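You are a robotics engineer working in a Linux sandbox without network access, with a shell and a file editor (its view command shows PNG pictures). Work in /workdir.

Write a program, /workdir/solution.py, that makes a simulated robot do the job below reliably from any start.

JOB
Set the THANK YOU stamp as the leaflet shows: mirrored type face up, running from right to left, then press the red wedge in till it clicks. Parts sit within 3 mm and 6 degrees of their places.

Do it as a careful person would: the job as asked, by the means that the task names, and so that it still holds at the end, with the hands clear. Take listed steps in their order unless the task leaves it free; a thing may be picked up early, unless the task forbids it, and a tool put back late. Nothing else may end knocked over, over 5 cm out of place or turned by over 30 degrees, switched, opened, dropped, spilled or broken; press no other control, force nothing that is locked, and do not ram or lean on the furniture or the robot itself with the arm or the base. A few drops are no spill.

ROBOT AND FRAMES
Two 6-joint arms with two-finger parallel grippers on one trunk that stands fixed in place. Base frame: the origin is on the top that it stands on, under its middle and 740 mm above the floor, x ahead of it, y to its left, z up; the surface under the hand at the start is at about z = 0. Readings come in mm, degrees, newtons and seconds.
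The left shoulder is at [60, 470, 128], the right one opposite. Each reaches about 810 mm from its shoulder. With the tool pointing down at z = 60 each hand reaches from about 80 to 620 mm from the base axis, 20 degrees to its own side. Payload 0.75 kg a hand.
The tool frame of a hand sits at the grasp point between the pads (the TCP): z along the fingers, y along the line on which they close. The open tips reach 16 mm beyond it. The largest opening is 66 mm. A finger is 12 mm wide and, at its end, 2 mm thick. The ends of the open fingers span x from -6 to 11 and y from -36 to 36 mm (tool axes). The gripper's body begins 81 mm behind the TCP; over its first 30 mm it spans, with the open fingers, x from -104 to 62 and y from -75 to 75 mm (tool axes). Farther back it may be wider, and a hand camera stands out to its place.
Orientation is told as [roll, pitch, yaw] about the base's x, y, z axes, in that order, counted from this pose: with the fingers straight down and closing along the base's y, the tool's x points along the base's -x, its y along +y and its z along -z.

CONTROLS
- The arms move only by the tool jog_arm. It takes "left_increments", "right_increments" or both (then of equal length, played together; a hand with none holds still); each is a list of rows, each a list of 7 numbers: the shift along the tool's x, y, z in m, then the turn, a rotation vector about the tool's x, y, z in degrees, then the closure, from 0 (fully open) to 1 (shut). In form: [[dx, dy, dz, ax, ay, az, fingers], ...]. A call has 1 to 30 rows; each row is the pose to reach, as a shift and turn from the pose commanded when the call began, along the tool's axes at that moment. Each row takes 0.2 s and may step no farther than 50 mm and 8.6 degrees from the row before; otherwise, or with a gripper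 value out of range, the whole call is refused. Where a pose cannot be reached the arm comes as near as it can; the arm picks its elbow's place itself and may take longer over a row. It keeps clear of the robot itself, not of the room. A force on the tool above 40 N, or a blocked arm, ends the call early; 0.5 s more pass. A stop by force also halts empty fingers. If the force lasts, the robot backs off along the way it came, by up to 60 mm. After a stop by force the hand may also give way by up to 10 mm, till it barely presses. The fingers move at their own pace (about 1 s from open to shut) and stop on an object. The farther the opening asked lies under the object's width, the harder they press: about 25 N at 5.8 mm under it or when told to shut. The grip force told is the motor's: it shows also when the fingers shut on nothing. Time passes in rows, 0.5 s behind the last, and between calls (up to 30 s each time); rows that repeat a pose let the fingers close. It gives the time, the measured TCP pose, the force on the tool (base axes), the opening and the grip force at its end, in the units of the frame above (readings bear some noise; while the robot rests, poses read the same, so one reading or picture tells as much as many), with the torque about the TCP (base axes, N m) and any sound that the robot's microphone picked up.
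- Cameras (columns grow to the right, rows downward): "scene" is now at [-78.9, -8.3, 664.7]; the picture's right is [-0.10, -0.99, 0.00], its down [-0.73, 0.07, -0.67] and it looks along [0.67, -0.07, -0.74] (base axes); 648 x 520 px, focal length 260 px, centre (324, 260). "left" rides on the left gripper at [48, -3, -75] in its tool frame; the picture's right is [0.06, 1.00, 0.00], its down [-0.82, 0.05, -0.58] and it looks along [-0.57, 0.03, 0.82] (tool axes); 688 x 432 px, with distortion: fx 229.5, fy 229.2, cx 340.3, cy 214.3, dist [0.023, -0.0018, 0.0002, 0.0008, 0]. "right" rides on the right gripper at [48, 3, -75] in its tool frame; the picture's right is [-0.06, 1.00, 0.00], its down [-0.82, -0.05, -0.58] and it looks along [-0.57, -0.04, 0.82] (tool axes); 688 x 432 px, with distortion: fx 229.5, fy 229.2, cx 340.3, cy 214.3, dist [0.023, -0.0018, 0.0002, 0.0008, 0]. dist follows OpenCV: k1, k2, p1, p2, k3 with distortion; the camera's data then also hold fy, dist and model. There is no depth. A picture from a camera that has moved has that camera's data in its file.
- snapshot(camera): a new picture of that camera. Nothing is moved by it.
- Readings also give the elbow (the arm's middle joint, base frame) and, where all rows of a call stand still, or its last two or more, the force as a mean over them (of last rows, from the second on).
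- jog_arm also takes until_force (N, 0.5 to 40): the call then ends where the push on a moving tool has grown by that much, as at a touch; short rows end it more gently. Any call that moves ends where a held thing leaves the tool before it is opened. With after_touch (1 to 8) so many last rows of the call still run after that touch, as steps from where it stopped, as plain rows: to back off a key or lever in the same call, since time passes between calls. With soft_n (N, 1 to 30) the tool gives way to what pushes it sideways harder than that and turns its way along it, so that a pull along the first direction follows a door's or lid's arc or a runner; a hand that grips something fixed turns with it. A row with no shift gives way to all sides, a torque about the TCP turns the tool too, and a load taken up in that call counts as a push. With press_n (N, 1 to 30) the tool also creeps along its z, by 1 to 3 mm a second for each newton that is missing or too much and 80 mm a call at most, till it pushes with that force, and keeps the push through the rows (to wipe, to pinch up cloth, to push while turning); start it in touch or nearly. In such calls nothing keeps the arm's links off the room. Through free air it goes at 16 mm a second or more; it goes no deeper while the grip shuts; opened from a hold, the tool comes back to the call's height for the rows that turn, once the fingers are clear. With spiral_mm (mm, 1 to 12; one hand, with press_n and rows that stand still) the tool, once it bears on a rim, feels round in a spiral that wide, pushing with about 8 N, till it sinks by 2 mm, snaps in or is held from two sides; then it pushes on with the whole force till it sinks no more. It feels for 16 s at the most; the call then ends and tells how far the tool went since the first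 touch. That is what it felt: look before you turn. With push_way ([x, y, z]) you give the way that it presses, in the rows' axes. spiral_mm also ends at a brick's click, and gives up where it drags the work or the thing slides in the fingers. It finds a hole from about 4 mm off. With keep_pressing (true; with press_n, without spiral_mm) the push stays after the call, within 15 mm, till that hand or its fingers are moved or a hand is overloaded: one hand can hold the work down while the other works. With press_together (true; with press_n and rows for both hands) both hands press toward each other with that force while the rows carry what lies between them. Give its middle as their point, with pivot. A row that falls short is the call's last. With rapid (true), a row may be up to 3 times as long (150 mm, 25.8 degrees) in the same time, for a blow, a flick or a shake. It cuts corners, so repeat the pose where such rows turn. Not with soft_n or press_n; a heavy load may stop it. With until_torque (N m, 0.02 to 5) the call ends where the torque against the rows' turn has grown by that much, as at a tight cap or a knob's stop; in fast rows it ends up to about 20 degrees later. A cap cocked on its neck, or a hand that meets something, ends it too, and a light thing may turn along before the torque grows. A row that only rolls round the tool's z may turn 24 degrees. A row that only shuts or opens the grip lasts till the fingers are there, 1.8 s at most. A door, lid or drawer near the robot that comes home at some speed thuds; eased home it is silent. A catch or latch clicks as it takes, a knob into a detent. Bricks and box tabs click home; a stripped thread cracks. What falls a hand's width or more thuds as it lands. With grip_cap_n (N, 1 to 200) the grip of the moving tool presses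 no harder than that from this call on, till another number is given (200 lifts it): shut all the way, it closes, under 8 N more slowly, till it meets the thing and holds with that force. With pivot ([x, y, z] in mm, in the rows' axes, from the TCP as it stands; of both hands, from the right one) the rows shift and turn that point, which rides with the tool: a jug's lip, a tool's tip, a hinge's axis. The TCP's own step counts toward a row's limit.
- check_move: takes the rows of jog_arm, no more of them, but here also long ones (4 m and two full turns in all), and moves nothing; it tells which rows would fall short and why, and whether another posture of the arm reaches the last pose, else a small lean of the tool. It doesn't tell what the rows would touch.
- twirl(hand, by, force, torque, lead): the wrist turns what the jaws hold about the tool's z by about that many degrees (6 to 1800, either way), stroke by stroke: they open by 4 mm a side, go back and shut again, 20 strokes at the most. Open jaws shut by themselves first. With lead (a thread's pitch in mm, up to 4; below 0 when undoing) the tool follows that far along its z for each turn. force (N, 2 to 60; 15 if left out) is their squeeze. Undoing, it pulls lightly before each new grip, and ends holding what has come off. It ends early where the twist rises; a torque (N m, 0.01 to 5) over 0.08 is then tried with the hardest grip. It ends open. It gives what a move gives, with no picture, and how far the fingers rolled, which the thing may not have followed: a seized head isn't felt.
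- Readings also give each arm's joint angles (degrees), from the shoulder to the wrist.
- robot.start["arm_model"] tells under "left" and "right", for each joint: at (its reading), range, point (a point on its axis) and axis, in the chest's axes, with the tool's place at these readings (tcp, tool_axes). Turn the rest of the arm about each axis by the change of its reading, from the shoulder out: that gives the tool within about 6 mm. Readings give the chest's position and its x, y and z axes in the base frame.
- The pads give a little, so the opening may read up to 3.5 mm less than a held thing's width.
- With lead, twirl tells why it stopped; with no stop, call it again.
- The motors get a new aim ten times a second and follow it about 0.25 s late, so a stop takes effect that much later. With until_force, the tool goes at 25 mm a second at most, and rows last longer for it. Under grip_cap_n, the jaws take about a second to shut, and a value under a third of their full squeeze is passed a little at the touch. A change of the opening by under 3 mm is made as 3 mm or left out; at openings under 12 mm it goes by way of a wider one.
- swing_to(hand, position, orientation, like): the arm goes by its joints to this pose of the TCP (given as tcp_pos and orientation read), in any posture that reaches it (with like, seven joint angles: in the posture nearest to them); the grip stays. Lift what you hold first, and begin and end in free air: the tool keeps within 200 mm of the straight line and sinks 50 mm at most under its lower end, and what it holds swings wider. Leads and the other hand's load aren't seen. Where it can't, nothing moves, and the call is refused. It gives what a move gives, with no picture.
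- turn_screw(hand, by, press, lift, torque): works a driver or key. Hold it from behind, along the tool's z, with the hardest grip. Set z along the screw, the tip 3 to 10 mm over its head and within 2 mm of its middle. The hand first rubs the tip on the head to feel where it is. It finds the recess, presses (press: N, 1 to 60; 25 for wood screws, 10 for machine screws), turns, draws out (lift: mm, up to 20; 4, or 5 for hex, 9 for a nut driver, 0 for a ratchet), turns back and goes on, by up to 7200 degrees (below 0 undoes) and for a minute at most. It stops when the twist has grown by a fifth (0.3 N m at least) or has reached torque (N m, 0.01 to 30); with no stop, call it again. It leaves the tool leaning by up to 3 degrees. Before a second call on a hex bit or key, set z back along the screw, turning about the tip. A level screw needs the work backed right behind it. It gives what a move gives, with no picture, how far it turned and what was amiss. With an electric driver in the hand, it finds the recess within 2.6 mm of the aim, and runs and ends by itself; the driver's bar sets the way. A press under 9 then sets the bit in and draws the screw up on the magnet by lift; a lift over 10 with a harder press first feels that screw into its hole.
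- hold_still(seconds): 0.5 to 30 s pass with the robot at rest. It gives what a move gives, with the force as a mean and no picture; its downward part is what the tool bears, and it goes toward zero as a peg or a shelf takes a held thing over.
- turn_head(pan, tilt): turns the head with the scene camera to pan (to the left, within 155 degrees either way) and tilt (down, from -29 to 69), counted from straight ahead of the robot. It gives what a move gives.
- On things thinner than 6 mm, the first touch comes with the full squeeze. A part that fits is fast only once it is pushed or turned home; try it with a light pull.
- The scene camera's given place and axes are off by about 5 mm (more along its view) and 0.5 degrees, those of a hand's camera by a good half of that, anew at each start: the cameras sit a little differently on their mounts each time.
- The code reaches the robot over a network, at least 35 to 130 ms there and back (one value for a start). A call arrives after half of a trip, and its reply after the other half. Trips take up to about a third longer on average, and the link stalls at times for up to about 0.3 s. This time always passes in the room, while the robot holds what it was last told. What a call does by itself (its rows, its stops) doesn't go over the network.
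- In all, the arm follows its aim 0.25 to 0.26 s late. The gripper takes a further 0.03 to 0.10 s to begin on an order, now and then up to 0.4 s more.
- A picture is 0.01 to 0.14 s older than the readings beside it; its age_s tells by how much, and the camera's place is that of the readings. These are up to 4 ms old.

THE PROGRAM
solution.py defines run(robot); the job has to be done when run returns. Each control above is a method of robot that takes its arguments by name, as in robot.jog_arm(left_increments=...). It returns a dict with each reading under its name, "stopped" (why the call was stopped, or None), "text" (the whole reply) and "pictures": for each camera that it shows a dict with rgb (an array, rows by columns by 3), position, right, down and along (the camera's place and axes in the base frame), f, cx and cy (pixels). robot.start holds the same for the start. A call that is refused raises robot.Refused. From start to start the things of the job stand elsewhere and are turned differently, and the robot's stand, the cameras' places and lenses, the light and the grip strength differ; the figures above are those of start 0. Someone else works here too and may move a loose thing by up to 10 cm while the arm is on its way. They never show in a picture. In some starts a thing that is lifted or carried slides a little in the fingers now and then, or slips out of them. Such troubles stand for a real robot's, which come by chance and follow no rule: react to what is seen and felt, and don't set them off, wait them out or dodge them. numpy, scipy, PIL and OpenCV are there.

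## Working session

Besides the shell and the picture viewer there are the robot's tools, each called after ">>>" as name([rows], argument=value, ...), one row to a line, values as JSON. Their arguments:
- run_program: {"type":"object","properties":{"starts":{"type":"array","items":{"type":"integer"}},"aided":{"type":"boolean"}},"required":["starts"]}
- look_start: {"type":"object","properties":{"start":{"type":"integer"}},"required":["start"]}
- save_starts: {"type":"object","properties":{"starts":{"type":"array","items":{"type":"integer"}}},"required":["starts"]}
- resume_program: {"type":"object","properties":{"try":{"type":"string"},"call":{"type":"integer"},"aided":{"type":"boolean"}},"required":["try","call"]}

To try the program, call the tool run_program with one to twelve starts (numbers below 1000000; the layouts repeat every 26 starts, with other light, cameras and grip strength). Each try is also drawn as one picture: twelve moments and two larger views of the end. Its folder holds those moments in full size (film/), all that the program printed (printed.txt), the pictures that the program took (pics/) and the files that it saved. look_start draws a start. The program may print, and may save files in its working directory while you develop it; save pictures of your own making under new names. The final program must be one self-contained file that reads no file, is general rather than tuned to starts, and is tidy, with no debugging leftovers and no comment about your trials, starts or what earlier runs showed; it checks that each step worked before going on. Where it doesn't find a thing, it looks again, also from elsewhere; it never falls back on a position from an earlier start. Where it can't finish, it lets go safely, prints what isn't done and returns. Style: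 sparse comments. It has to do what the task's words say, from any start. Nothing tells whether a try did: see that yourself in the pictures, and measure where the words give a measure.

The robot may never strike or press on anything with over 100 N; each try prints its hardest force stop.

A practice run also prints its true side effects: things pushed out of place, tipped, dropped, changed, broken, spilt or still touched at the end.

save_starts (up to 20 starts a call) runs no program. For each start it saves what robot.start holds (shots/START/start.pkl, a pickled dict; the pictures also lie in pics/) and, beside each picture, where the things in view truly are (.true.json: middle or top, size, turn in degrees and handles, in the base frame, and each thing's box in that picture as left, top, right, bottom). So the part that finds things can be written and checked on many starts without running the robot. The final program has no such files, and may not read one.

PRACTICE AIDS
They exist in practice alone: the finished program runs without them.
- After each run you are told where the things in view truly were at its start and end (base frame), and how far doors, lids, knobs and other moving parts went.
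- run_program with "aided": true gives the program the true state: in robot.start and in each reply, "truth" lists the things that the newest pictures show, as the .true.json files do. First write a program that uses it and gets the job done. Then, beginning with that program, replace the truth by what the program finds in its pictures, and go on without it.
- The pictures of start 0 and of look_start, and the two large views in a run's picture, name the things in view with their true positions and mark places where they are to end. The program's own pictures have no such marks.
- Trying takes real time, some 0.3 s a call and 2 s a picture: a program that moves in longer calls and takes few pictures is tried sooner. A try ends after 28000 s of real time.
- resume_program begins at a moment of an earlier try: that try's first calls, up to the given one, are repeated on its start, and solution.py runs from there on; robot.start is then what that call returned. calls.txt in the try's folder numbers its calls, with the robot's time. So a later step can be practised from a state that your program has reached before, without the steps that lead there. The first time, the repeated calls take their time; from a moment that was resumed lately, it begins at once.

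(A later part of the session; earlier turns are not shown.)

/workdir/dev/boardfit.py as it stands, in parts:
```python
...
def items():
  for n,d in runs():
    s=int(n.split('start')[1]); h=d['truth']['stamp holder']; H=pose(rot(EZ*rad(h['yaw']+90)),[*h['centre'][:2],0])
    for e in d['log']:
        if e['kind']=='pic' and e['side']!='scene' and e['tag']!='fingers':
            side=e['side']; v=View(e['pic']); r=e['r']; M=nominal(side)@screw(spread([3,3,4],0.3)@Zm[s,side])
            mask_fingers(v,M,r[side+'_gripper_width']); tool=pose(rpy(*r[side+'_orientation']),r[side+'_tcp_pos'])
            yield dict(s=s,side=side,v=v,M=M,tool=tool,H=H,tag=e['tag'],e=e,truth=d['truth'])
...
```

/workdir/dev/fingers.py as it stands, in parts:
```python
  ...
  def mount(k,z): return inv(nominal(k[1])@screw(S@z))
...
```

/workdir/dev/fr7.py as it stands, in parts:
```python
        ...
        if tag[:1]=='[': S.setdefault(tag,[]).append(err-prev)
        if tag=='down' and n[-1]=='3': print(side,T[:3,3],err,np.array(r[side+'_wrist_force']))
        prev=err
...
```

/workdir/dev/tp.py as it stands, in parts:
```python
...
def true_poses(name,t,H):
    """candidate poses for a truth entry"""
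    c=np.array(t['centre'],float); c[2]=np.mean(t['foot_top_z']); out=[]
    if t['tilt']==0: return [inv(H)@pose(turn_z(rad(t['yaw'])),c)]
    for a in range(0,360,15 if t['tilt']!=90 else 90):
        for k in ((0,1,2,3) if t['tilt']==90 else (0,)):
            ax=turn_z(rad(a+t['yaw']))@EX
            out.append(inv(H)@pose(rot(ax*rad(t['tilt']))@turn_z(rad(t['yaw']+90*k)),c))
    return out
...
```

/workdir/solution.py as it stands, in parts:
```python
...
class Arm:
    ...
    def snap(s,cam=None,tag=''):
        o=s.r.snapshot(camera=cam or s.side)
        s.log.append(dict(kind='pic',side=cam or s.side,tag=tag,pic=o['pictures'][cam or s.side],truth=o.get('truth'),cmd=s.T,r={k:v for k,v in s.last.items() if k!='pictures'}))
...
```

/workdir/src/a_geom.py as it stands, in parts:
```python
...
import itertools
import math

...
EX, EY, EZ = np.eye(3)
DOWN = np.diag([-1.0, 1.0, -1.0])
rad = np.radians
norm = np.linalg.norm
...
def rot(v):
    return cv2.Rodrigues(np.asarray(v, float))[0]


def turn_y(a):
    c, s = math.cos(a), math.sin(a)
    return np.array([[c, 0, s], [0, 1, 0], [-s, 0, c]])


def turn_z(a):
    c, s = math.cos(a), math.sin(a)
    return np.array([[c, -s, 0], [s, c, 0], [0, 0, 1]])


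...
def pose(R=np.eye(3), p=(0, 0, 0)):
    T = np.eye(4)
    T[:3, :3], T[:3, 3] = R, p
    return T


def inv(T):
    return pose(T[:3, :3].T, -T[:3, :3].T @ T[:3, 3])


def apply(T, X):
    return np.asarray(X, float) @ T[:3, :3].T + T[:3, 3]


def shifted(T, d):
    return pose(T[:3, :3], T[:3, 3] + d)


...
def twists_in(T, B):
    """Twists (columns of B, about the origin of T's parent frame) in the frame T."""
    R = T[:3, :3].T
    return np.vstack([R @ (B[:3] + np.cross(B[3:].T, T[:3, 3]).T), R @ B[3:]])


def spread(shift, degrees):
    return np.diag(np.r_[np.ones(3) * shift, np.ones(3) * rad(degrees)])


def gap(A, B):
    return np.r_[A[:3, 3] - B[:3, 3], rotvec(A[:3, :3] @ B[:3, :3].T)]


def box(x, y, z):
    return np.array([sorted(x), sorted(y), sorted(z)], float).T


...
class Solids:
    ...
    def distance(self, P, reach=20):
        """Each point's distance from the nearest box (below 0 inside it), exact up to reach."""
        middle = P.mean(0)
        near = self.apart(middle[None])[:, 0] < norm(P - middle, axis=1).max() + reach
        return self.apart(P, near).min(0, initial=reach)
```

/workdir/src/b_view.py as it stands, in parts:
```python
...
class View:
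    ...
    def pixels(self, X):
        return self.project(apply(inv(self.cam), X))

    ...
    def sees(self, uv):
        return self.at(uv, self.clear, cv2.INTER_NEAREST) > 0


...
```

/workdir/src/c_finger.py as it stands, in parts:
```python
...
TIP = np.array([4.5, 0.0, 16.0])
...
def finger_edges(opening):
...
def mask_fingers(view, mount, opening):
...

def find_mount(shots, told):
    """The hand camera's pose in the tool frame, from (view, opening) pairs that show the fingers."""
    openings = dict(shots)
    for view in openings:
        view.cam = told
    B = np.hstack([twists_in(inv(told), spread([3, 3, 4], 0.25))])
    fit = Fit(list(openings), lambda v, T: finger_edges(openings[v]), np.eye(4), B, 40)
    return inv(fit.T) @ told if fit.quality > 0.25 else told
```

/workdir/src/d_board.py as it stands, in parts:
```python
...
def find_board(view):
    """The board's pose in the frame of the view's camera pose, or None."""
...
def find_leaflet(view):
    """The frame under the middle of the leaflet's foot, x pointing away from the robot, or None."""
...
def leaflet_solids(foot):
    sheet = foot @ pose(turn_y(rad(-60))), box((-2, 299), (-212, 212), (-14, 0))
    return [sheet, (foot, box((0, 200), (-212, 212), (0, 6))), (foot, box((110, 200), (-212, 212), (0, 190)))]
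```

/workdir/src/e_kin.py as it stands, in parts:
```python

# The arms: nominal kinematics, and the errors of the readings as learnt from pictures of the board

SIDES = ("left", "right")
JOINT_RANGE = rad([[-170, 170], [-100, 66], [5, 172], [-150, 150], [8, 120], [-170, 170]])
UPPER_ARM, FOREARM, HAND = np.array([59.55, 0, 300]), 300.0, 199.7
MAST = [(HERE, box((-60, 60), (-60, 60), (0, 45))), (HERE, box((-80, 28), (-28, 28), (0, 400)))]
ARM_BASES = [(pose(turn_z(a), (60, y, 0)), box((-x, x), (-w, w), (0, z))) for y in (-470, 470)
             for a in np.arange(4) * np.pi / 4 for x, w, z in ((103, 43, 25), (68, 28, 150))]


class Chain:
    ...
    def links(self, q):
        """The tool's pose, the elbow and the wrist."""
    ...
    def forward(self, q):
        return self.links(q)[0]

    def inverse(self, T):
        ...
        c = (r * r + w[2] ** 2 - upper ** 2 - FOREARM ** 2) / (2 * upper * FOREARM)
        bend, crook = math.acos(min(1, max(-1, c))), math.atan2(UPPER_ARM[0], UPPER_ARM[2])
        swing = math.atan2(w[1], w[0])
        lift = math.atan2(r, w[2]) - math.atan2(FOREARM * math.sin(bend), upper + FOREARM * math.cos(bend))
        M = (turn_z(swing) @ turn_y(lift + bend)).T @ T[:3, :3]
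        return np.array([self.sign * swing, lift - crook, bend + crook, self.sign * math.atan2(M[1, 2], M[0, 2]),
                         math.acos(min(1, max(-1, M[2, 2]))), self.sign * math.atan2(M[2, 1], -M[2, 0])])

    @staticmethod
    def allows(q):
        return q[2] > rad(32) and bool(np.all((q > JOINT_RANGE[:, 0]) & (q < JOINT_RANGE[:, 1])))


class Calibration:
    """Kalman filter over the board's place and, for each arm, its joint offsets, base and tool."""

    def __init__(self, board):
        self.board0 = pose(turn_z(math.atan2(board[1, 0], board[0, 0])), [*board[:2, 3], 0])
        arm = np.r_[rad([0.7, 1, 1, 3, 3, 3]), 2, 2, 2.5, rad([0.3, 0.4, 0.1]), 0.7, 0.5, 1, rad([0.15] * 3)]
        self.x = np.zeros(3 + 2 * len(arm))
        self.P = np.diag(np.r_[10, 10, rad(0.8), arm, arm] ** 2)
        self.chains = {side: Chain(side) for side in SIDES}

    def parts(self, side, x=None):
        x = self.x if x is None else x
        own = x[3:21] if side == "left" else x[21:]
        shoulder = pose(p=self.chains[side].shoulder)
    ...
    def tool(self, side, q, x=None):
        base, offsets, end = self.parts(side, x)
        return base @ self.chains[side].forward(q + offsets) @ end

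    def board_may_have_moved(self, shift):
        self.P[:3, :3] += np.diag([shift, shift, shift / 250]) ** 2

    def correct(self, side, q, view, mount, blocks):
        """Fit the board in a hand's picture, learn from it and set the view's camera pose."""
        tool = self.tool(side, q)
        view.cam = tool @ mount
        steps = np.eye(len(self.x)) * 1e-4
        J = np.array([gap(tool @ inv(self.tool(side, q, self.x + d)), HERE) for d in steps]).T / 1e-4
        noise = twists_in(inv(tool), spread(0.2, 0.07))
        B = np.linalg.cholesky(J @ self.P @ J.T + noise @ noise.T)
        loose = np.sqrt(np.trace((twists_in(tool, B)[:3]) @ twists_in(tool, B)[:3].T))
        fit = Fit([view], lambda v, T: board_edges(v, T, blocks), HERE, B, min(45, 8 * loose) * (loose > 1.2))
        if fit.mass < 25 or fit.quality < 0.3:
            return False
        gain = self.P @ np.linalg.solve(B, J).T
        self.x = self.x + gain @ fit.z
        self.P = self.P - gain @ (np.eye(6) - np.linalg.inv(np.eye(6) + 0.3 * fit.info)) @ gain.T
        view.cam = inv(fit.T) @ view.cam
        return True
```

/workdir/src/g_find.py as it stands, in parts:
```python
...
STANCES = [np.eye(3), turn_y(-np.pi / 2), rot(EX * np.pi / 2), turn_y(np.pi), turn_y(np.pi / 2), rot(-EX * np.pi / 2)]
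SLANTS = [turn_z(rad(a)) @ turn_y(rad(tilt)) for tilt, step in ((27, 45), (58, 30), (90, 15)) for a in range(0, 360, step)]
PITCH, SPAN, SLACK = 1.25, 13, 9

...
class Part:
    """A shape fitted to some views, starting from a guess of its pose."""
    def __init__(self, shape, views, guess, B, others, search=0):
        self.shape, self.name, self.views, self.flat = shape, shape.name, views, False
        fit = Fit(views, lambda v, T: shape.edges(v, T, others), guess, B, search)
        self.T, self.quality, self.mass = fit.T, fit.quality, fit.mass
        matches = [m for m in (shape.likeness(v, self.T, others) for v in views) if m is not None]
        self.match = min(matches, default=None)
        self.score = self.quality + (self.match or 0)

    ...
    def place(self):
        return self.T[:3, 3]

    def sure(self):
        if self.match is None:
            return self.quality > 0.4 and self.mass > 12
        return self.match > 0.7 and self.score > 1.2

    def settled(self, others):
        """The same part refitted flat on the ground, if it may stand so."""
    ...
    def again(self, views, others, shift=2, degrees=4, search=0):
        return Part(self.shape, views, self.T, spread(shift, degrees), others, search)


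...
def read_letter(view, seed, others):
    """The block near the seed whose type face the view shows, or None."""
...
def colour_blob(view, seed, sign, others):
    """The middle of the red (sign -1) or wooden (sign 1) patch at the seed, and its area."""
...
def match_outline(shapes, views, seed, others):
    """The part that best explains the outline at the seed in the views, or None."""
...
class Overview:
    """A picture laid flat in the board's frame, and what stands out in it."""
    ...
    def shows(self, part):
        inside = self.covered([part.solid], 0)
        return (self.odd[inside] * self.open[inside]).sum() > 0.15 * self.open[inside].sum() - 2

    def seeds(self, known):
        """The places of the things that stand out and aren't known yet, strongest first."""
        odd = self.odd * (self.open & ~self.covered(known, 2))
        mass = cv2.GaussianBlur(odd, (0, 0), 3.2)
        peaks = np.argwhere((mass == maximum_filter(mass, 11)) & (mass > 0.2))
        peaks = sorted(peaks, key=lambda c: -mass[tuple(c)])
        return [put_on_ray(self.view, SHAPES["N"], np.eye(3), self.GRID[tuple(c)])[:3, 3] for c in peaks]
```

View /workdir/dev/a.png

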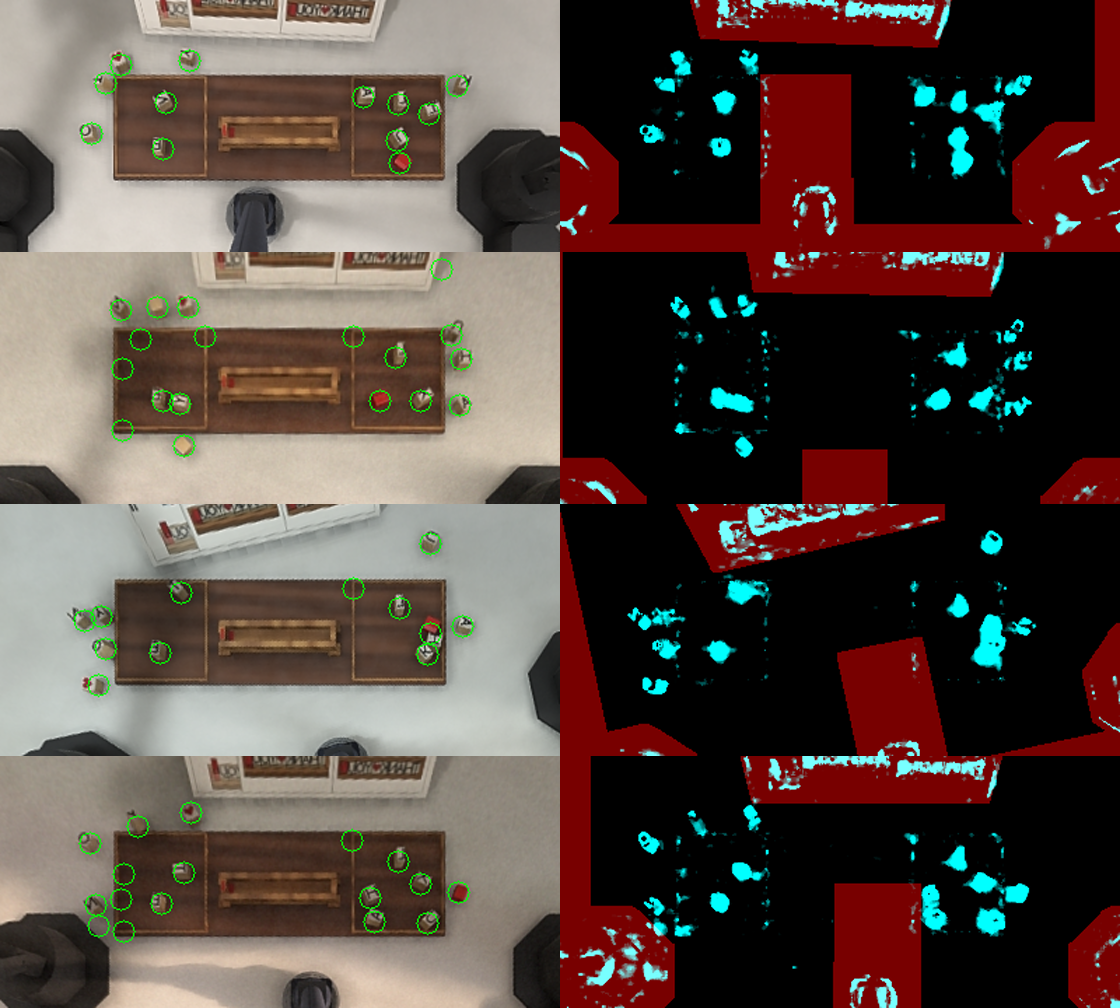

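```bash
cd /workdir; python - <<'E'
s=open('src/e_kin.py').read()
s=s.replace('''MAST = [(HERE, box((-60, 60), (-60, 60), (0, 45))), (HERE, box((-80, 28), (-28, 28), (0, 400)))]
ARM_BASES = [(pose(turn_z(a), (60, y, 0)), box((-x, x), (-w, w), (0, z))) for y in (-470, 470)
             for a in np.arange(4) * np.pi / 4 for x, w, z in ((103, 43, 25), (68, 28, 150))]
''','''MAST = [(HERE, box((-60, 24), (-24, 24), (0, 400)))]
STANDS = [(pose(turn_z(a), (x, y, 0)), box((-r, r), (-0.42 * r, 0.42 * r), (0, height)))
          for x, y, r, height in ((0, 0, 56, 12), (0, 0, 44, 50), (60, 470, 100, 22), (60, -470, 100, 22),
                                  (60, 470, 62, 150), (60, -470, 62, 150)) for a in np.arange(4) * np.pi / 4]
''')
s=s.replace('JOINT_RANGE = rad([[-170, 170], [-100, 66], [5, 172], [-150, 150], [8, 120], [-170, 170]])','JOINT_RANGE = rad([[-170, -100, 32, -150, 8, -170], [170, 66, 172, 150, 120, 170]])\nJOINT_EASE = rad([[10, 15, 45, 40, 20, 12], [10, 15, 15, 40, 12, 12]])')
a=s.index('    @staticmethod\n    def allows'); b=s.index('class Calibration')
s=s[:a]+'''    @staticmethod
    def strain(q):
        room = (q - JOINT_RANGE) * [[1], [-1]] / JOINT_EASE
        return 4 * float((np.maximum(0, 1 - room) ** 2).sum()) if room.min() > 0 else np.inf

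    def friction(self, q):
        """The middle and the half width of the band in which the joints rest, counted from their command."""
        r = norm((self.forward(q)[:3, 3] - self.shoulder)[:2]) / 500
        return rad([0, 1.1 * r, 0.46, 0, 0.05, 0]), rad([0.13, 0.8 * r, 0.48, 0.2, 0.25, 0.2])


'''+s[b:]
s=s.replace('''        self.chains = {side: Chain(side) for side in SIDES}

    def parts(self, side, x=None):
        x = self.x if x is None else x
''','''        self.chains = {side: Chain(side) for side in SIDES}
        self.frames = {side: self.parts(side, self.x) for side in SIDES}

    def parts(self, side, x):
''')
s=s.replace('''        base, offsets, end = self.parts(side, x)
        return base @ self.chains[side].forward(q + offsets) @ end
''','''        base, offsets, end = self.frames[side] if x is None else self.parts(side, x)
        return base @ self.chains[side].forward(q + offsets) @ end

    def joints(self, side, T):
        base, offsets, end = self.frames[side]
        return self.chains[side].inverse(inv(base) @ T @ inv(end)) - offsets
''')
s=s.replace('''        view.cam = inv(fit.T) @ view.cam
''','''        self.frames = {side: self.parts(side, self.x) for side in SIDES}
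        view.cam = inv(fit.T) @ view.cam
''')
open('src/e_kin.py','w').write(s)
s=open('src/g_find.py').read()
s=s.replace('def seeds(self, known):','def seeds(self, known, least):').replace('(mass > 0.2)','(mass > least)')
s=s.replace('PITCH, SPAN, SLACK = 1.25, 13, 9','PITCH, SPAN, SLACK = 1.25, 13, 12')
open('src/g_find.py','w').write(s)
E
cat > src/h_arm.py <<'E'


# Moving an arm; poses are the tool's true poses in the board's frame

OPEN = 66.0
FINGER = np.array([(x, y, TIP[2] - d, 0.6 + 0.04 * d) for d in (0, 3, 6, 9, 12, 16, 20, 26, 34, 42, 50, 58, 66, 75, 84)
                   for x in np.linspace(max(-0.36 * d, -25), min(9.5 + 0.25 * d, 26.5), 3 + d // 20)
                   for y in (0.095 * d - 0.5, min(1.3 + 0.42 * d, 25.5))])
BODY = np.array([(x, y, -81, 5) for x in np.linspace(-104, 62, 10) for y in np.linspace(-75, 75, 9)]
                + [(x, y, -66, 5) for x in (38, 50, 62) for y in (-20, 0, 20)]
                + [(x, y, -135, 8) for x in (-108, -30, 62) for y in (-75, 0, 75)])


class Mishap(Exception):
    """A step that went wrong; the job takes stock and goes on from there."""


def facing(azimuth, lean=0):
    """The tool pointing down with its camera toward the azimuth, and lowered on that side by lean (degrees)."""
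    return turn_z(rad(azimuth)) @ turn_y(rad(lean)) @ np.diag([1.0, -1.0, -1.0])


def tip_at(R, p):
    return pose(R, p - R @ TIP)


def backed(T, distance):
    return shifted(T, -distance * T[:3, 2])


def raised(T, height):
    return shifted(T, EZ * max(0, height - apply(T, TIP)[2]))


def eased(length):
    steps = np.r_[0.6, np.ones(max(0, math.ceil(length - 1.4))), 0.6, 0.2]
    return np.cumsum(steps) / steps.sum()


def line(A, B, step=25):
    g = gap(B, A)
    return [pose(rot(g[3:] * t) @ A[:3, :3], A[:3, 3] + g[:3] * t)
            for t in eased(max(norm(g[:3]) / step, norm(g[3:]) / rad(6)))]


class Arm:
    def __init__(self, robot, side, calibration):
        self.robot, self.side, self.calibration = robot, side, calibration
        self.chain = calibration.chains[side]
        self.bias, self.opening, self.load, self.mount = np.zeros(6), OPEN, None, None
        self.parked = self.synced = self.calibrated = False
        self.read(robot.start)

    def read(self, reply):
        self.q = self.chain.inverse(read_pose(reply, self.side))
        self.width = reply[self.side + "_gripper_width"]
        self.reply = reply

    def tool(self):
        return self.calibration.tool(self.side, self.q)

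    def joints(self, T):
        return self.calibration.joints(self.side, T)

    def strain(self, T):
        return self.chain.strain(self.joints(T))

    def clearance(self, T, opening, room, load=None):
        """The room to spare round the arm at this pose, beyond what each of its parts needs."""
        finger = FINGER + [0, opening / 2, 0, 0]
        near = np.vstack([finger, finger * [1, -1, 1, 1]] + ([] if load is None else [np.c_[load, np.full(len(load), 3)]]))
        base, offsets, _ = self.calibration.frames[self.side]
        _, elbow, wrist = self.chain.links(self.joints(T) + offsets)
        forearm = apply(base, wrist + np.outer([0, 0.2, 0.4], elbow - wrist))
        return min(min((room.distance(apply(T, P[:, :3])) - P[:, 3]).min() for P in (near, BODY)),
                   room.distance(forearm, 70).min() - 52)

    def arc(self, A, B):
        a, b = self.joints(A), self.joints(B)
        coarse = [self.calibration.tool(self.side, a + (b - a) * t) for t in np.linspace(0, 1, 7)]
        steps = np.array([gap(*pair) for pair in zip(coarse, coarse[1:])])
        out = []
        for t in eased(6 * max(norm(steps[:, :3], axis=1).max() / 38, norm(steps[:, 3:], axis=1).max() / rad(7.4))):
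            T = self.calibration.tool(self.side, a + (b - a) * t)
            out.append(shifted(T, EZ * (apply(A, TIP) * (1 - t) + apply(B, TIP) * t - apply(T, TIP))[2]))
        return out

    def route(self, goal, room, opening):
        """A free way that rises, crosses and comes down on the goal."""
        here = self.tool()
        load = None if self.load is None else apply(self.load[1], self.load[0].corners)
        free = np.array([-10, -170 * self.chain.sign, 0])
        for height in (66, 95, 150):
            a, b = raised(here, height), raised(shifted(goal, 8 * EZ), height)
            mid = free + EZ * max(a[2, 3], b[2, 3])
            for vias in ([], [pose(b[:3, :3], a[:3, 3])], [pose(a[:3, :3], b[:3, 3])], [pose(a[:3, :3], mid)],
                         [pose(b[:3, :3], mid)], [pose(a[:3, :3], mid), pose(b[:3, :3], mid)]):
                stops = [a, *vias, b]
                if any(self.strain(T) == np.inf for T in stops[1:]):
                    continue
                way = [T for pair in zip(stops, stops[1:]) for T in self.arc(*pair)]
                if all(self.clearance(T, opening, room, load) > 0 for T in way[1:]):
                    return line(here, a) * bool(a[2, 3] > here[2, 3] + 1) + way + line(b, goal)
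        raise Mishap("no free way")

    def follow(self, poses, opening=None, **options):
        """Go through the poses, leading each joint by its friction."""
        self.parked = False
        last, way, aims = self.q, np.zeros(6), []
        for T in poses:
            q = self.joints(T)
            moves = np.abs(q - last) > rad(0.02)
            way, last = np.where(moves, np.sign(q - last), way), np.where(moves, q, last)
            middle, band = self.chain.friction(q)
            aims.append(self.chain.forward(q - middle + way * band - self.bias))
        self.send(aims, opening, **options)
        return self.q - q

    def send(self, aims, opening=None, **options):
        self.opening = self.opening if opening is None else opening
        while aims:
            rows, last, back = [], self.aim, inv(self.aim)
            before = np.zeros(6)
            while aims and len(rows) < 30 and norm(before[3:]) < rad(150):
                row = gap(back @ aims[0], HERE)
                if norm((row - before)[:3]) > 49 or norm((row - before)[3:]) > rad(8.5):
                    g = gap(aims[0], last) / 2
                    aims = [pose(rot(g[3:]) @ last[:3, :3], last[:3, 3] + g[:3]), *aims]
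                    continue
                rows.append([*(row[:3] / 1000).tolist(), *np.degrees(row[3:]).tolist(), 1 - self.opening / OPEN])
                before, last, aims = row, aims[0], aims[1:]
            self.read(self.robot.jog_arm(**{self.side + "_increments": rows}, **options))
            self.aim = last
            if self.reply["stopped"] or options:
                self.synced = False
                self.aim = self.chain.forward(self.q - self.chain.friction(self.q)[0] - self.bias)
            if self.reply["stopped"] and not options:
                raise Mishap(self.reply["stopped"])

    def travel(self, goal, room, opening=None):
        opening = self.opening if opening is None else opening
        error = self.follow(self.route(goal, room, max(opening, self.width) if self.load is None else self.width), opening)
        self.learn(error, goal)

    def learn(self, error, goal):
        if norm(self.miss(goal)) > 15:
            raise Mishap("the arm fell short")
        self.bias = self.bias + 0.6 * error

    def miss(self, goal):
        return apply(self.tool(), TIP) - apply(goal, TIP)

    def go(self, goal, step=25):
        self.follow(line(self.tool(), goal, step))

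    def lower(self, goal, within):
        """Come down on the goal in free air, and do it again while it is missed sideways."""
        way = line(self.tool(), goal, 14)
        for _ in range(4):
            self.learn(self.follow(way), goal)
            if norm(self.miss(goal)[:2]) < within:
                break
            way = [shifted(goal, h * EZ) for h in (6, 7, 4, 1, 0)]

    def grip(self, opening):
        self.send([self.aim], opening)

    def swing(self, T):
        """Go by the joints to a pose in the base frame; afterwards the commanded pose is known."""
        angles = Rotation.from_matrix(T[:3, :3] @ DOWN).as_euler("xyz", degrees=True)
        like = np.insert(np.degrees(self.chain.inverse(T)), 2, 0)
        self.read(self.robot.swing_to(hand=self.side, position=T[:3, 3].tolist(), orientation=angles.tolist(),
                                      like=like.tolist()))
        self.aim, self.synced = T, True

    def park(self, room):
        if not self.parked:
            T = parking(self.side)
            self.follow(self.route(self.calibration.tool(self.side, self.chain.inverse(T)), room, OPEN)[:-3], OPEN)
            if not self.synced:
                self.swing(T)
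                self.bias = np.zeros(6)
            self.parked = True


def read_pose(reply, side):
    R = Rotation.from_euler("xyz", reply[side + "_orientation"], degrees=True).as_matrix() @ DOWN
    return pose(R, reply[side + "_tcp_pos"])


def parking(side):
    s = 1 if side == "left" else -1
    return pose(turn_z(rad(-25 * s)) @ DOWN, (230, 380 * s, 240))
E
cat > src/i_plan.py <<'E'


# Planning: which hand takes a part how, and where it sets it down

GRIP_ANGLES = [a + 90 * k for k in range(4) for a in (0, 12, 24, 40, 45, 50, 66, 78)]
SPOTS = [(x, y) for x in (-54, 66) for y in (-90, -45, 0, 45, 90)] + [(x, y) for x in (-40, 15, 70) for y in (-165, 165)]
STANCE_COSTS = (0, 9, 15, 24, 9, 15)
HALF_TURN = pose(turn_z(np.pi))
HOVER, SPARE = 45, 7


def slot(name):
    before = sum(WIDTHS[n] for n in ROW[:ROW.index(name)])
    y = before + WIDTHS[name] / 2 - CHANNEL_END if name != "wedge" else CHANNEL_END - 8
    return pose(turn_z(-np.pi / 2), (0, y, CHANNEL_FLOOR + SHAPES[name].half[2]))


def all_grips():
    """(closing axis, tool pose) in a part's frame; grips from the top keep a little to the row's open end."""
    out = []
    for k, start in ((1, -EZ), (0, -EZ), (2, -EX)):
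        for y, angle in itertools.product((np.eye(3)[k], -np.eye(3)[k]), GRIP_ANGLES):
            z = rot(np.eye(3)[k] * rad(angle)) @ start
            top = z[2] ** 2
            tip = (1.5 - 3.5 * top) * z - 2 * EX * top ** 2 * (k == 1)
            out.append((k, tip_at(np.array([np.cross(y, z), y, z]).T, tip)))
    return out


GRIPS = all_grips()


def lean_cost(T):
    lean = math.degrees(math.acos(max(-1, min(1, -T[2, 2]))))
    return (lean / 22) ** 2 if lean < 53 else np.inf


def tight_cost(clearance):
    return 1.5 / (clearance + 0.5) if clearance > 0 else np.inf


@dataclass
class Move:
    arm: Arm
    grip: np.ndarray
    span: float
    cost: float
    key: tuple = ()
    opening: float = 0.0
    target: np.ndarray = None
    final: bool = False


class Planner:
    def __init__(self, arms, shape, room, failed):
        self.arms, self.shape, self.room, self.failed = arms, shape, room, failed
        self.flips = (HERE, HALF_TURN)[:1 + shape.twofold]

    def take_cost(self, move, T):
        """What the pick costs for its tightness; sets the opening."""
        tool = T @ move.grip
        costs = {}
        for spare, penalty in ((12, 0), (7, 0.7), (4.5, 2)):
            clearance = min(move.arm.clearance(backed(tool, d), move.span + spare, self.room) for d in (0, 9, 20, HOVER))
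            costs[spare] = tight_cost(clearance) + penalty
            if clearance > 1.5:
                break
        move.opening = move.span + min(costs, key=costs.get)
        return min(costs.values())

    def put_cost(self, arm, tool, span):
        cost = lean_cost(tool) + max(arm.strain(tool), arm.strain(shifted(tool, 50 * EZ)))
        if cost < np.inf:
            cost += tight_cost(min(arm.clearance(shifted(tool, h * EZ), span + extra, self.room)
                                   for h, extra in ((0, 0), (0, SPARE), (12, SPARE), (40, SPARE))))
        return cost

    def reach_cost(self, move, T):
        tool = T @ move.grip
        cost = lean_cost(tool)
        if cost < np.inf:
            cost += max(map(move.arm.strain, (tool, backed(tool, HOVER), raised(tool, 70))))
        return cost + 3 * self.failed.count(move.key)

    def moves(self):
        for (f, flip), arm, (g, (k, G)) in itertools.product(enumerate(self.flips), self.arms, enumerate(GRIPS)):
            yield flip, k, Move(arm, flip @ G, 2 * self.shape.half[k], k == 2, (self.shape.name, arm.side, f, g))

    @functools.cached_property
    def endings(self):
        """The grips with which the part can be set in its slot."""
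        out = []
        for flip, k, move in self.moves():
            target = slot(self.shape.name) @ flip
            if k == 1 and lean_cost(target @ move.grip) < 1.5:
                cost = self.put_cost(move.arm, target @ move.grip, move.span)
                out += [replace(move, cost=cost, target=target, final=True)] * (cost < np.inf)
        return out

    def direct(self, T):
        best = None
        for cost, move in sorted(((m.cost + self.reach_cost(m, T), m) for m in self.endings), key=lambda o: o[0]):
            if cost < (best.cost if best else np.inf):
                move = replace(move)
                move.cost = cost + self.take_cost(move, T) + self.roll_cost(move, T, move.target)
                best = move if move.cost < (best.cost if best else np.inf) else best
        return best

    @staticmethod
    def roll_cost(move, A, B):
        return 0.3 * abs(move.arm.joints(A @ move.grip)[5] - move.arm.joints(B @ move.grip)[5])

    @functools.cached_property
    def stages(self):
        """For each stance, the free poses on the board, with a guess of what the rest will cost from there."""
        out = []
        spots = [p for p in SPOTS if self.room.distance(np.array([[*p, 33.0]]), 40)[0] > 23]
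        for R, cost in zip(STANCES, STANCE_COSTS):
            height = BOARD_TOP - (self.shape.corners @ R[2]).min()
            poses = [pose(turn_z(rad(a)) @ R, (*p, height)) for p in spots for a in range(0, 360, 30)]
            costs = [cost or min((m.cost + self.reach_cost(m, T) + self.roll_cost(m, T, m.target)
                                  for m in self.endings), default=np.inf) for T in poses]
            out.append([(c + 0.5 * (abs(T[1, 3]) > 100), T) for c, T in zip(costs, poses) if c < np.inf])
        return out

    def aside(self, takes, onward=2):
        """The cheapest way to set the part down on the board so that it can be taken on from there."""
        options = []
        for move, (stance, stages) in itertools.product(takes, enumerate(self.stages)):
            if stages and lean_cost(stages[0][1] @ move.grip) < np.inf and abs((stages[0][1] @ move.grip)[2, 1]) < 0.2:
                cost = move.cost + 4 + lean_cost(stages[0][1] @ move.grip)
                options += [(cost + c + move.arm.strain(T @ move.grip), stance, move, T) for c, T in stages]
        best, known = None, {}
        for cost, stance, move, T in sorted(options, key=lambda o: o[0])[:3000]:
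            if cost == np.inf or (best and cost > best.cost - 1):
                break
            tool = T @ move.grip
            cost += self.put_cost(move.arm, tool, move.span) - lean_cost(tool) - move.arm.strain(tool)
            if cost < (best.cost if best else np.inf):
                if id(T) not in known and len(known) < (4 if stance else 40):
                    known[id(T)] = not onward or bool(self.plan(T, onward - 1) if stance else self.direct(T))
                best = replace(move, cost=cost, target=T) if known.get(id(T)) else best
        return best

    def takes(self, T):
        out = []
        for flip, k, move in self.moves():
            move.cost += self.reach_cost(move, T)
            if flip is HERE and move.cost < np.inf:
                move.cost += self.take_cost(move, T)
                out += [move] * (move.cost < np.inf)
        return out

    def plan(self, T, onward=2):
        direct = self.direct(T)
        if direct and direct.cost < 6:
            return direct
        return min(filter(None, (direct, self.aside(self.takes(T), onward))), key=lambda m: m.cost, default=None)
E
sed -i 's/^import math$/import math\nfrom dataclasses import dataclass, replace/' src/a_geom.py; head -12 src/a_geom.py
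```

```text
import functools
import itertools
import math
from dataclasses import dataclass, replace

import cv2
import numpy as np
from scipy.ndimage import maximum_filter, median_filter
from scipy.spatial.transform import Rotation

EX, EY, EZ = np.eye(3)
DOWN = np.diag([-1.0, 1.0, -1.0])
```

```bash
cd /workdir; python - <<'E'
s=open('src/e_kin.py').read()
a=s.index('    def __init__(self, board):'); b=s.index('    def parts(')
s=s[:a]+'''    def __init__(self):
        arm = np.r_[rad([0.7, 1, 1, 3, 3, 3]), 2, 2, 2.5, rad([0.3, 0.4, 0.1]), 0.7, 0.5, 1, rad([0.15] * 3)]
        self.x = np.zeros(3 + 2 * len(arm))
        self.P = np.diag(np.r_[0, 0, 0, arm, arm] ** 2)
        self.chains = {side: Chain(side) for side in SIDES}
        self.place_board(HERE)

    def place_board(self, board):
        self.board0 = pose(turn_z(math.atan2(board[1, 0], board[0, 0])), [*board[:2, 3], 0])
        self.x[:3] = self.P[:3] = self.P[:, :3] = 0
        self.P[:3, :3] = np.diag([10, 10, rad(0.8)]) ** 2
        self.frames = {side: self.parts(side, self.x) for side in SIDES}

'''+s[b:]
open('src/e_kin.py','w').write(s)
s=open('src/i_plan.py').read().replace('@dataclass\n','@dataclass(eq=False)\n'); open('src/i_plan.py','w').write(s)
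s=open('src/g_find.py').read().replace('self.match = min(matches, default=None)','self.match = max(matches, default=None)'); open('src/g_find.py','w').write(s)
s=open('src/c_finger.py').read()
s=s.replace('''def find_mount(shots, told):
    """The hand camera's pose in the tool frame, from (view, opening) pairs that show the fingers."""
    openings = dict(shots)
    for view in openings:
        view.cam = told
    B = np.hstack([twists_in(inv(told), spread([3, 3, 4], 0.25))])
    fit = Fit(list(openings), lambda v, T: finger_edges(openings[v]), np.eye(4), B, 40)
''','''def find_mount(views, opening, told):
    """The hand camera's pose in the tool frame, from views of the fingers."""
    for view in views:
        view.cam = told
    fit = Fit(views, lambda v, T: finger_edges(opening), np.eye(4), twists_in(inv(told), spread([3, 3, 4], 0.25)), 40)
''')
open('src/c_finger.py','w').write(s)
E
cat > src/j_job.py <<'E'


# The job

TABLE = (HERE, box((-2000, 2000), (-2000, 2000), (-100, 0)))
HEAD_POSES = ((0, 55), (20, 50), (-20, 50), (0, 68))


class Stuck(Exception):
    """The job can't be finished."""


def off_slot(part):
    """How far the part is from its slot: mm along the board's axes, and degrees."""
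    gaps = [gap(part.T, slot(part.name) @ flip) for flip in (HERE, HALF_TURN)[:1 + part.shape.twofold]]
    return gaps[0][:3], math.degrees(min(norm(g[3:]) for g in gaps))


def is_set(part):
    shift, angle = off_slot(part)
    if part.name == "wedge":
        return abs(shift[0]) < 2.5 and abs(shift[1]) < 4 and shift[2] < 9 and angle < 15
    return bool(np.all(np.abs(shift) < (1.8, 2.4, 1.8))) and angle < 4.5


def in_holder(p):
    return abs(p[0]) < 24 and abs(p[1]) < 102


def shows_well(view, p):
    d = view.cam[:3, 3] - p
    round_it = p + np.array(list(itertools.product((-17, 17), (-17, 17), (-10, 14))))
    return norm(d) < 220 and d[2] > 0.6 * norm(d) and view.sees(view.pixels(round_it)).all()


class Job:
    def __init__(self, robot):
        self.robot = robot
        self.calibration = Calibration()
        self.arms = [Arm(robot, side, self.calibration) for side in SIDES]
        self.parts, self.blanks, self.empty, self.failed = {}, [], [], []
        self.board = self.leaflet = self.first_overview = None
        self.clicked = False

    def picture(self, camera):
        return View(self.robot.snapshot(camera=camera)["pictures"][camera])

    def solids(self, without=None):
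        return [p.solid for p in self.parts.values() if p.name != without]

    def standing(self, boxes):
        back = inv(self.calibration.board())
        return [(back @ T, corners) for T, corners in boxes]

    def room(self, without=None):
        blanks = [(pose(p=p), box((-18, 18), (-18, 18), (-20, 16))) for p in self.blanks]
        return Solids([TABLE, *FIXTURES, *self.leaflet, *self.standing(MAST + STANDS), *self.solids(without), *blanks])

    # Looking

    def get_ready(self):
        start = self.robot.start
        for arm in self.arms:
            views = [View(start["pictures"][arm.side])]
            told = inv(read_pose(start, arm.side)) @ views[0].cam
            arm.swing(parking(arm.side))
            arm.parked = True
            arm.mount = find_mount([*views, self.picture(arm.side)], arm.width, told)

    def overview(self):
        for pan, tilt in ((None, None), *HEAD_POSES):
            if tilt is not None:
                self.robot.turn_head(pan=pan, tilt=tilt)
                self.first_overview = None
            view = self.picture("scene")
            board = find_board(view)
            if board is not None:
                view.cam = inv(board) @ view.cam
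                foot = find_leaflet(view)
                if foot is not None:
                    break
        else:
            raise Stuck("the board and the leaflet weren't found")
        if self.board is None or norm(gap(board, self.board)[:2]) > 10 or norm(gap(board, self.board)[3:]) > rad(3):
            self.calibration.place_board(board)
            self.board, self.parts, self.empty = board, {}, []
            for arm in self.arms:
                arm.calibrated = False
        self.leaflet = leaflet_solids(foot)
        overview = Overview(view, board, self.leaflet + self.standing(STANDS), self.first_overview)
        self.first_overview = self.first_overview or overview
        return overview

    def use(self, arm):
        """Get the other arm out of the way and, the first time, learn this one's errors over the holder."""
        for other in self.arms:
            if other is not arm:
                other.park(self.room())
        s, good = -arm.chain.sign, 0
        for azimuth, lean, p in ((180, 0, (0, 60, 95)), (100, 15, (0, 70, 80)), (140, 0, (-20, 110, 120)),
                                 (200, 10, (0, 90, 140))):
            T = tip_at(facing(s * azimuth, lean), np.array(p) * [1, s, 1])
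            if not arm.calibrated and arm.strain(T) < np.inf:
                arm.travel(T, self.room(), OPEN)
                good += self.look(arm).placed
                arm.calibrated = good == 2
        if not arm.calibrated:
            raise Mishap("the holder doesn't show in the hand's camera")

    def look(self, arm):
        view = self.picture(arm.side)
        mask_fingers(view, arm.mount, arm.width)
        held = [(arm.tool() @ arm.load[1], arm.load[0].box)] if arm.load else []
        self.calibration.board_may_have_moved(0.15)
        view.placed = self.calibration.correct(arm.side, arm.q, view, arm.mount, self.solids() + held)
        return view

    def look_at(self, p, shots=()):
        """A picture of the place from a side that the shots don't show, or None."""
        before = [(v.cam[:3, 3] - p) / norm(v.cam[:3, 3] - p) for v in shots]
        angles = ((48, 25), (42, 8), (30, 0)) if shots else ((12, 0), (25, 15))
        options = []
        for arm, azimuth, (zenith, lean) in itertools.product(self.arms, range(0, 360, 30), angles):
            way, R = turn_z(rad(azimuth)) @ turn_y(rad(zenith)) @ EZ, facing(azimuth, lean)
            to_tip = R @ (TIP - arm.mount[:3, 3])
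            T = tip_at(R, p + way * max((64 - p[2] - to_tip[2]) / way[2], 0 if shots else 185) + to_tip)
            cost = arm.strain(T) + 0.4 * abs(arm.joints(T) - arm.q).max() + arm.parked + 0.04 * (48 - zenith) * bool(shots)
            options.append((cost + sum(9 * math.exp(-3 * norm(way - d) ** 2) for d in before), arm, T))
        room = self.room()
        for cost, arm, T in sorted(options, key=lambda o: o[0]):
            if cost < 10 and arm.clearance(T, OPEN, room) > 6:
                self.use(arm)
                arm.travel(T, room, OPEN)
                return self.look(arm)
        return None

    def examine(self, seed, views):
        """Find out what lies at the seed, from the views so far and from new ones."""
        others = self.solids()
        shots = sorted((v for v in views if shows_well(v, seed)), key=lambda v: -norm(v.cam[:3, 3] - seed))[-1:]
        part, read = None, 0
        for _ in range(7):
            if read == len(shots):
                view = self.look_at(seed, shots)
                if view is None:
                    break
                shots.append(view)
                views.append(view)
            read = len(shots)
            part = part or read_letter(shots[-1], seed, others)
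            if part and read == 1 and part.flat and part.T[2, 2] > 0.9:
                return part
            if read > 1:
                if part:
                    part = part.again(shots, others, 2.5, 8, 10).again(shots, others).settled(others)
                    part = part if part.sure() else None
                elif "wedge" not in self.parts:
                    part = match_outline([SHAPES["wedge"]], shots, seed, others)
                if part:
                    return part
                if max(colour_blob(v, seed, sign, others)[1] for v in shots for sign in (1, -1)) < 60:
                    self.empty.append(seed)
                    return None
        unknown = [SHAPES[n] for n in ROW[:-1] if n not in self.parts]
        return part or (match_outline(unknown, shots[-3:], seed, others) if unknown and shots else None)

    def explain(self, seeds_left):
        """Examine seeds till each has been looked at; seeds_left leaves out what known parts explain."""
        views, done = [], []
        while len(self.parts) < len(SHAPES) and len(done) < 40:
            seeds = [s for s in seeds_left() if all(norm((s - d)[:2]) > 12 for d in done + self.empty)]
            if not seeds:
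                break
            seed = min(seeds, key=lambda s: norm(s - done[-1])) if done else seeds[0]
            done.append(seed)
            part = self.examine(seed, views)
            if part:
                self.parts[part.name] = part
        known = [p.place for p in self.parts.values()] + self.empty
        self.blanks += [s for s in done if all(norm((s - p)[:2]) > 20 for p in known)]

    def survey(self, wanted):
        for arm in self.arms:
            if not arm.parked:
                arm.park(self.room())
        overview = self.overview()
        self.parts = {n: p for n, p in self.parts.items() if overview.shows(p) or in_holder(p.place)}
        self.blanks = []
        for least in (0.45, 0.2):
            if least > 0.4 or wanted not in self.parts:
                self.explain(lambda: overview.seeds(self.solids(), least))

    def find_again(self, part, view):
        """Refit a known part in a new view; forget it if it is no longer there."""
        others = self.solids(part.name)
        seen = part.again([view], others, 2.5, 4, 10).again([view], others)
        if seen.sure():
            both = seen.again([*part.views[-2:], view], others)
            seen = (both if both.quality > 0.9 * min(seen.quality, part.quality) else seen).settled(others)
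        else:
            seen = read_letter(view, part.place, others)
        self.parts.pop(part.name, None)
        if seen:
            self.parts[seen.name] = seen
        return self.parts.get(part.name)

    def check_row(self, view):
        for part in [p for p in self.parts.values() if in_holder(p.place)]:
            if shows_well(view, part.place):
                part.views = []
                self.find_again(part, view)

    # Handling

    def take(self, part, move):
        arm = move.arm
        self.use(arm)
        arm.travel(backed(part.T @ move.grip, HOVER), self.room(), move.opening)
        seen = self.find_again(part, self.look(arm))
        if seen is None:
            raise Mishap("the part is no longer there")
        planner = Planner(self.arms, part.shape, self.room(part.name), [])
        if norm(gap(seen.T, part.T) / np.r_[[6] * 3, [rad(12)] * 3]) > 1 or planner.take_cost(move, seen.T) == np.inf:
            return False
        tool = seen.T @ move.grip
        arm.follow(line(arm.tool(), backed(tool, 30), 14), move.opening)
        arm.lower(backed(tool, 17), 1.2)
        arm.go(tool, 8)
        self.failed.append(move.key)
        del self.parts[part.name]
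        if norm(arm.miss(tool)) > 4:
            raise Mishap("the fingers didn't get round the part")
        held = inv(arm.tool()) @ seen.T
        arm.grip(0)
        if not -4.5 < arm.width - move.span < 2:
            raise Mishap("the grip missed")
        held[1, 3] = 0
        arm.load = part.shape, pose(inv(move.grip)[:3, :3], held[:3, 3])
        self.failed.pop()
        return True

    def see_load(self, arm):
        """Measure how the part sits between the fingers."""
        view = self.look(arm)
        shape, held = arm.load
        tool = view.cam @ inv(arm.mount)
        B = twists_in(pose(held[:3, :3]), spread([2.5, 0.5, 2.5], [1.2, 6, 1.2]))
        part = Part(shape, [view], tool @ held, B, [], 20)
        part = Part(shape, [view], part.T, 0.7 * B, [])
        if part.sure():
            arm.load = shape, inv(tool) @ part.T
        return part.sure()

    def let_go(self, arm):
        shape, held = arm.load
        T = arm.tool() @ held
        arm.grip(arm.width + 1 + SPARE)
        arm.load = None
        self.calibration.board_may_have_moved(0.5)
        arm.go(shifted(arm.tool(), 42 * EZ))
        view = self.look(arm)
        self.find_again(Part(shape, [view], T, spread(2, 3), self.solids()), view)
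        return view

    def set_aside(self, arm, target):
        arm.travel(shifted(target, 20 * EZ) @ inv(arm.load[1]), self.room())
        self.see_load(arm)
        tool = target @ inv(arm.load[1])
        arm.lower(shifted(tool, 7 * EZ), 3)
        arm.go(shifted(tool, -1.2 * EZ), 5)
        self.let_go(arm)

    def set_in_row(self, arm, target):
        shape = arm.load[0]
        beside = EY * (0 if not shape.typed else 5)

        def tool(offset):
            return shifted(target, offset) @ inv(arm.load[1])
        arm.travel(tool(beside + 32 * EZ), self.room())
        for height in (29, 13):
            if not self.see_load(arm) or arm.clearance(tool(0 * EZ), arm.width + SPARE, self.room()) < -1:
                raise Mishap("the part sits badly in the fingers")
            arm.lower(tool(beside + (height if height < 20 else 16) * EZ), 1.5 if height > 20 else 0.8)
        arm.go(tool(beside), 6)
        if arm.miss(tool(beside))[2] > (2.5 if shape.typed else 8):
            raise Mishap("the part doesn't go in")
        if shape.typed:
            arm.go(tool(-1.5 * EY), 4)
        self.check_row(self.let_go(arm))

    def shift(self, name):
        """Take the part one move nearer to its slot."""
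        part = self.parts[name]
        move = Planner(self.arms, part.shape, self.room(name), self.failed).plan(part.T)
        if move is None:
            raise Stuck(f"no grip reaches the {name}")
        if self.take(part, move):
            (self.set_in_row if move.final else self.set_aside)(move.arm, move.target)

    def press_wedge(self):
        wedge, room = self.parts["wedge"], self.room("wedge")
        top = apply(wedge.T, wedge.shape.half * EZ)
        options = [(arm, tip_at(facing(azimuth, lean), top))
                   for arm in self.arms for azimuth in range(0, 360, 45) for lean in (-12, 0, 12, 24)]
        arm, tool = min(options, key=lambda o: o[0].strain(o[1]) + lean_cost(o[1])
                        + tight_cost(o[0].clearance(shifted(o[1], (CHANNEL_FLOOR + 21 - top[2]) * EZ), 0, room)))
        self.use(arm)
        arm.travel(shifted(tool, 20 * EZ), self.room(), 0)
        arm.lower(shifted(tool, 4 * EZ), 1)
        arm.go(shifted(tool, -1 * EZ), 4)
        arm.send([arm.aim] * 15, press_n=30, push_way=(-tool[2, :3]).tolist())
        self.clicked = self.clicked or "click" in arm.reply["text"].lower()
        self.calibration.board_may_have_moved(1)
        arm.go(shifted(arm.tool(), 45 * EZ))
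        arm.grip(OPEN)
        self.check_row(self.look(arm))

    def recover(self):
        for arm in self.arms:
            if not arm.parked:
                if arm.load and arm.width < 8:
                    arm.load = None
                if not arm.load:
                    arm.grip(min(OPEN, max(arm.width, arm.opening) + 4))
                arm.go(raised(arm.tool(), 66))
                if arm.load:
                    self.see_load(arm)
                    shape, held = arm.load
                    move = Planner(self.arms, shape, self.room(), []).aside([Move(arm, inv(held), arm.width, 0)])
                    if move is None:
                        raise Stuck(f"there is no place to set the {shape.name} down")
                    self.set_aside(arm, move.target)

    def next_part(self):
        return next((n for n in ROW if n not in self.parts or not is_set(self.parts[n])), None)

    def work(self):
        self.get_ready()
        surveyed, trouble = None, False
        for _ in range(60):
            try:
                if trouble:
                    self.recover()
                    trouble, surveyed = False, None
                name = self.next_part()
                if name is None and self.clicked:
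                    return
                if name is None:
                    self.press_wedge()
                elif name != surveyed or name not in self.parts:
                    self.survey(name)
                    surveyed = name
                    if name not in self.parts:
                        raise Stuck(f"the {name} wasn't found")
                else:
                    self.shift(name)
            except Mishap:
                trouble = True
        raise Stuck("too many steps went wrong")


def run(robot):
    job = Job(robot)
    try:
        job.work()
    except Stuck as why:
        print("Not done:", why)
    for arm in job.arms:
        arm.park(job.room())
E
cat > dev/tail.py <<'E'


# ---- development harness ----
import pickle, time, traceback
np.set_printoptions(precision=1, suppress=True, linewidth=200)
LOG, NOTES, TRUTH, CLOCK = [], [], {}, [0.0]
def note(*a):
    NOTES.append('%3d %5.1f ' % (len(LOG), CLOCK[0]) + ' '.join(str(x) for x in a))
def tname(n):
    n = n.replace('letter ', '').replace(' block', '').replace('locking ', '').replace('stamp ', '').replace('type ', '')
    return n.upper() if len(n) == 1 else n
class Recorder:
    def __init__(self, robot):
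        self._r = robot; self.start = robot.start; self.Refused = robot.Refused; self._truth(robot.start)
    def _truth(self, r):
        for t in r.get('truth') or []: TRUTH[tname(t['name'])] = t
    def __getattr__(self, name):
        def call(**kw):
            try: r = getattr(self._r, name)(**kw)
            except self._r.Refused as e:
                note('REFUSED', name, e); LOG.append((name, kw, 'refused')); raise
            self._truth(r); CLOCK[0] = r.get('time', CLOCK[0])
            LOG.append((name, kw, {**r, 'pictures': {c: {k: v for k, v in p.items() if k != 'rgb'} for c, p in r.get('pictures', {}).items()}}))
            extra = [l for l in r.get('text', '').split('\n') if name != 'snapshot' and not l.startswith(('left_', 'right_', 'chest', 'head', 'time'))]
            if extra or r.get('stopped'): note('TEXT', name, r.get('stopped'), extra)
            return r
        return call
def true_at(name):
    if name not in TRUTH or 'holder' not in TRUTH: return None
    h, t = TRUTH['holder'], TRUTH[name]; H = pose(turn_z(rad(h['yaw'] + 90)), [*h['centre'][:2], 0])
    return apply(inv(H), [*t['centre'][:2], np.mean(t['foot_top_z'])]), t['yaw'] - h['yaw'] - 90, t['tilt']
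def show(x):
    if isinstance(x, Part):
        t = true_at(x.name); s = '<%s %s yaw%.0f tilt%.0f %s m%.2f q%.2f n%d' % (x.name, x.place.round(1), math.degrees(math.atan2(x.T[1, 0], x.T[0, 0])), math.degrees(math.acos(min(1, x.T[2, 2]))), 'flat' * int(x.flat), x.match or 0, x.quality, len(x.views))
        return s + ('' if t is None else ' | err %s yaw%.0f tilt%.0f' % ((x.place - t[0]).round(1), (t[1] + 180) % 360 - 180, t[2])) + '>'
    if isinstance(x, Move): return '<%s %s cost%.1f open%.0f %s %s>' % (x.arm.side, x.key, x.cost, x.opening, 'FINAL' if x.final else 'aside', show(x.target))
    if isinstance(x, Arm): return x.side
    if isinstance(x, View): return 'view%s%s' % (x.cam[:3, 3].round(0), '' if getattr(x, 'placed', True) else ' UNPLACED')
    if isinstance(x, np.ndarray) and x.shape == (4, 4): return '%s az%.0f lean%.0f' % (x[:3, 3].round(1), math.degrees(math.atan2(x[1, 0], x[0, 0])), math.degrees(math.acos(min(1, abs(x[2, 2])))))
    if isinstance(x, np.ndarray): return str(x.round(1))
    if isinstance(x, (list, Solids)) or callable(x): return ''
    return str(x)
def trace(cls, name, after=None, before=False):
    f = getattr(cls, name)
    def g(self, *a, **k):
        t = time.process_time()
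        if before: note('>', name, *map(show, a))
        try: r = f(self, *a, **k)
        except Mishap as e:
            if not hasattr(e, 'told'): note('MISHAP', name, e); e.told = True
            raise
        if not before or r is not None: note('  ' * (cls is Arm) + name, *map(show, a), '->', show(r), after(self, *a) if after else '', '(%.1fs)' % (time.process_time() - t) if time.process_time() - t > .7 else '')
        return r
    setattr(cls, name, g)
def dgap(A, B): return (gap(A, B) * [1, 1, 1, 57.3, 57.3, 57.3]).round(1)
for n in ('travel', 'go', 'lower'): trace(Arm, n, lambda s, T, *a: 'miss %s rot %s F%s' % (s.miss(T).round(1), dgap(s.tool(), T)[3:], s.reply[s.side + '_wrist_force']))
trace(Arm, 'grip', lambda s, *a: s.width)
for n in ('examine', 'find_again', 'look_at'): trace(Job, n)
for n in ('take', 'survey', 'set_aside', 'set_in_row', 'press_wedge', 'recover'): trace(Job, n, before=True)
_see = Job.see_load
def see(self, arm):
    old = arm.load[1]; r = _see(self, arm); n = arm.load[0].name; t = true_at(n)
    note('see_load', r, dgap(arm.load[1], old), '' if t is None else 'err %s' % ((arm.tool() @ arm.load[1])[:3, 3] - t[0]).round(1)); return r
Job.see_load = see
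_look = Job.look
def look(self, arm):
    old = arm.tool(); v = _look(self, arm); g = dgap(v.cam @ inv(arm.mount), old)
    if not v.placed or np.abs(g).max() > .7: note('  look', v.placed, g)
    return v
Job.look = look
trace(Planner, 'plan')
_run = run
def run(robot):
    t = time.time()
    try: _run(Recorder(robot))
    except Exception: note(traceback.format_exc()); print(traceback.format_exc()[-600:])
    print('calls', len(LOG), 'sim %.0f' % CLOCK[0], 'real %.0f' % (time.time() - t), 'cpu %.0f' % time.process_time(), 'mishaps', [n[:3] + n[16:60] for n in NOTES if 'MISHAP' in n][:8])
    if not getattr(robot, 'offline', False):
        open('notes.txt', 'w').write('\n'.join(NOTES) + '\n'); pickle.dump(dict(log=LOG, start=robot.start), open('log.pkl', 'wb'))
E
cat > build.sh <<'E'
#!/bin/bash
# usage: build.sh [final | extra.py]
cd /workdir
if [ "$1" = final ]; then cat src/*.py > solution.py; else cat src/*.py dev/tail.py $1 > solution.py; fi
python -c "exec(open('solution.py').read(), {'__name__':'x'})" && wc -l solution.py
E
chmod +x build.sh; ./build.sh
```

```text
1618 solution.py
```

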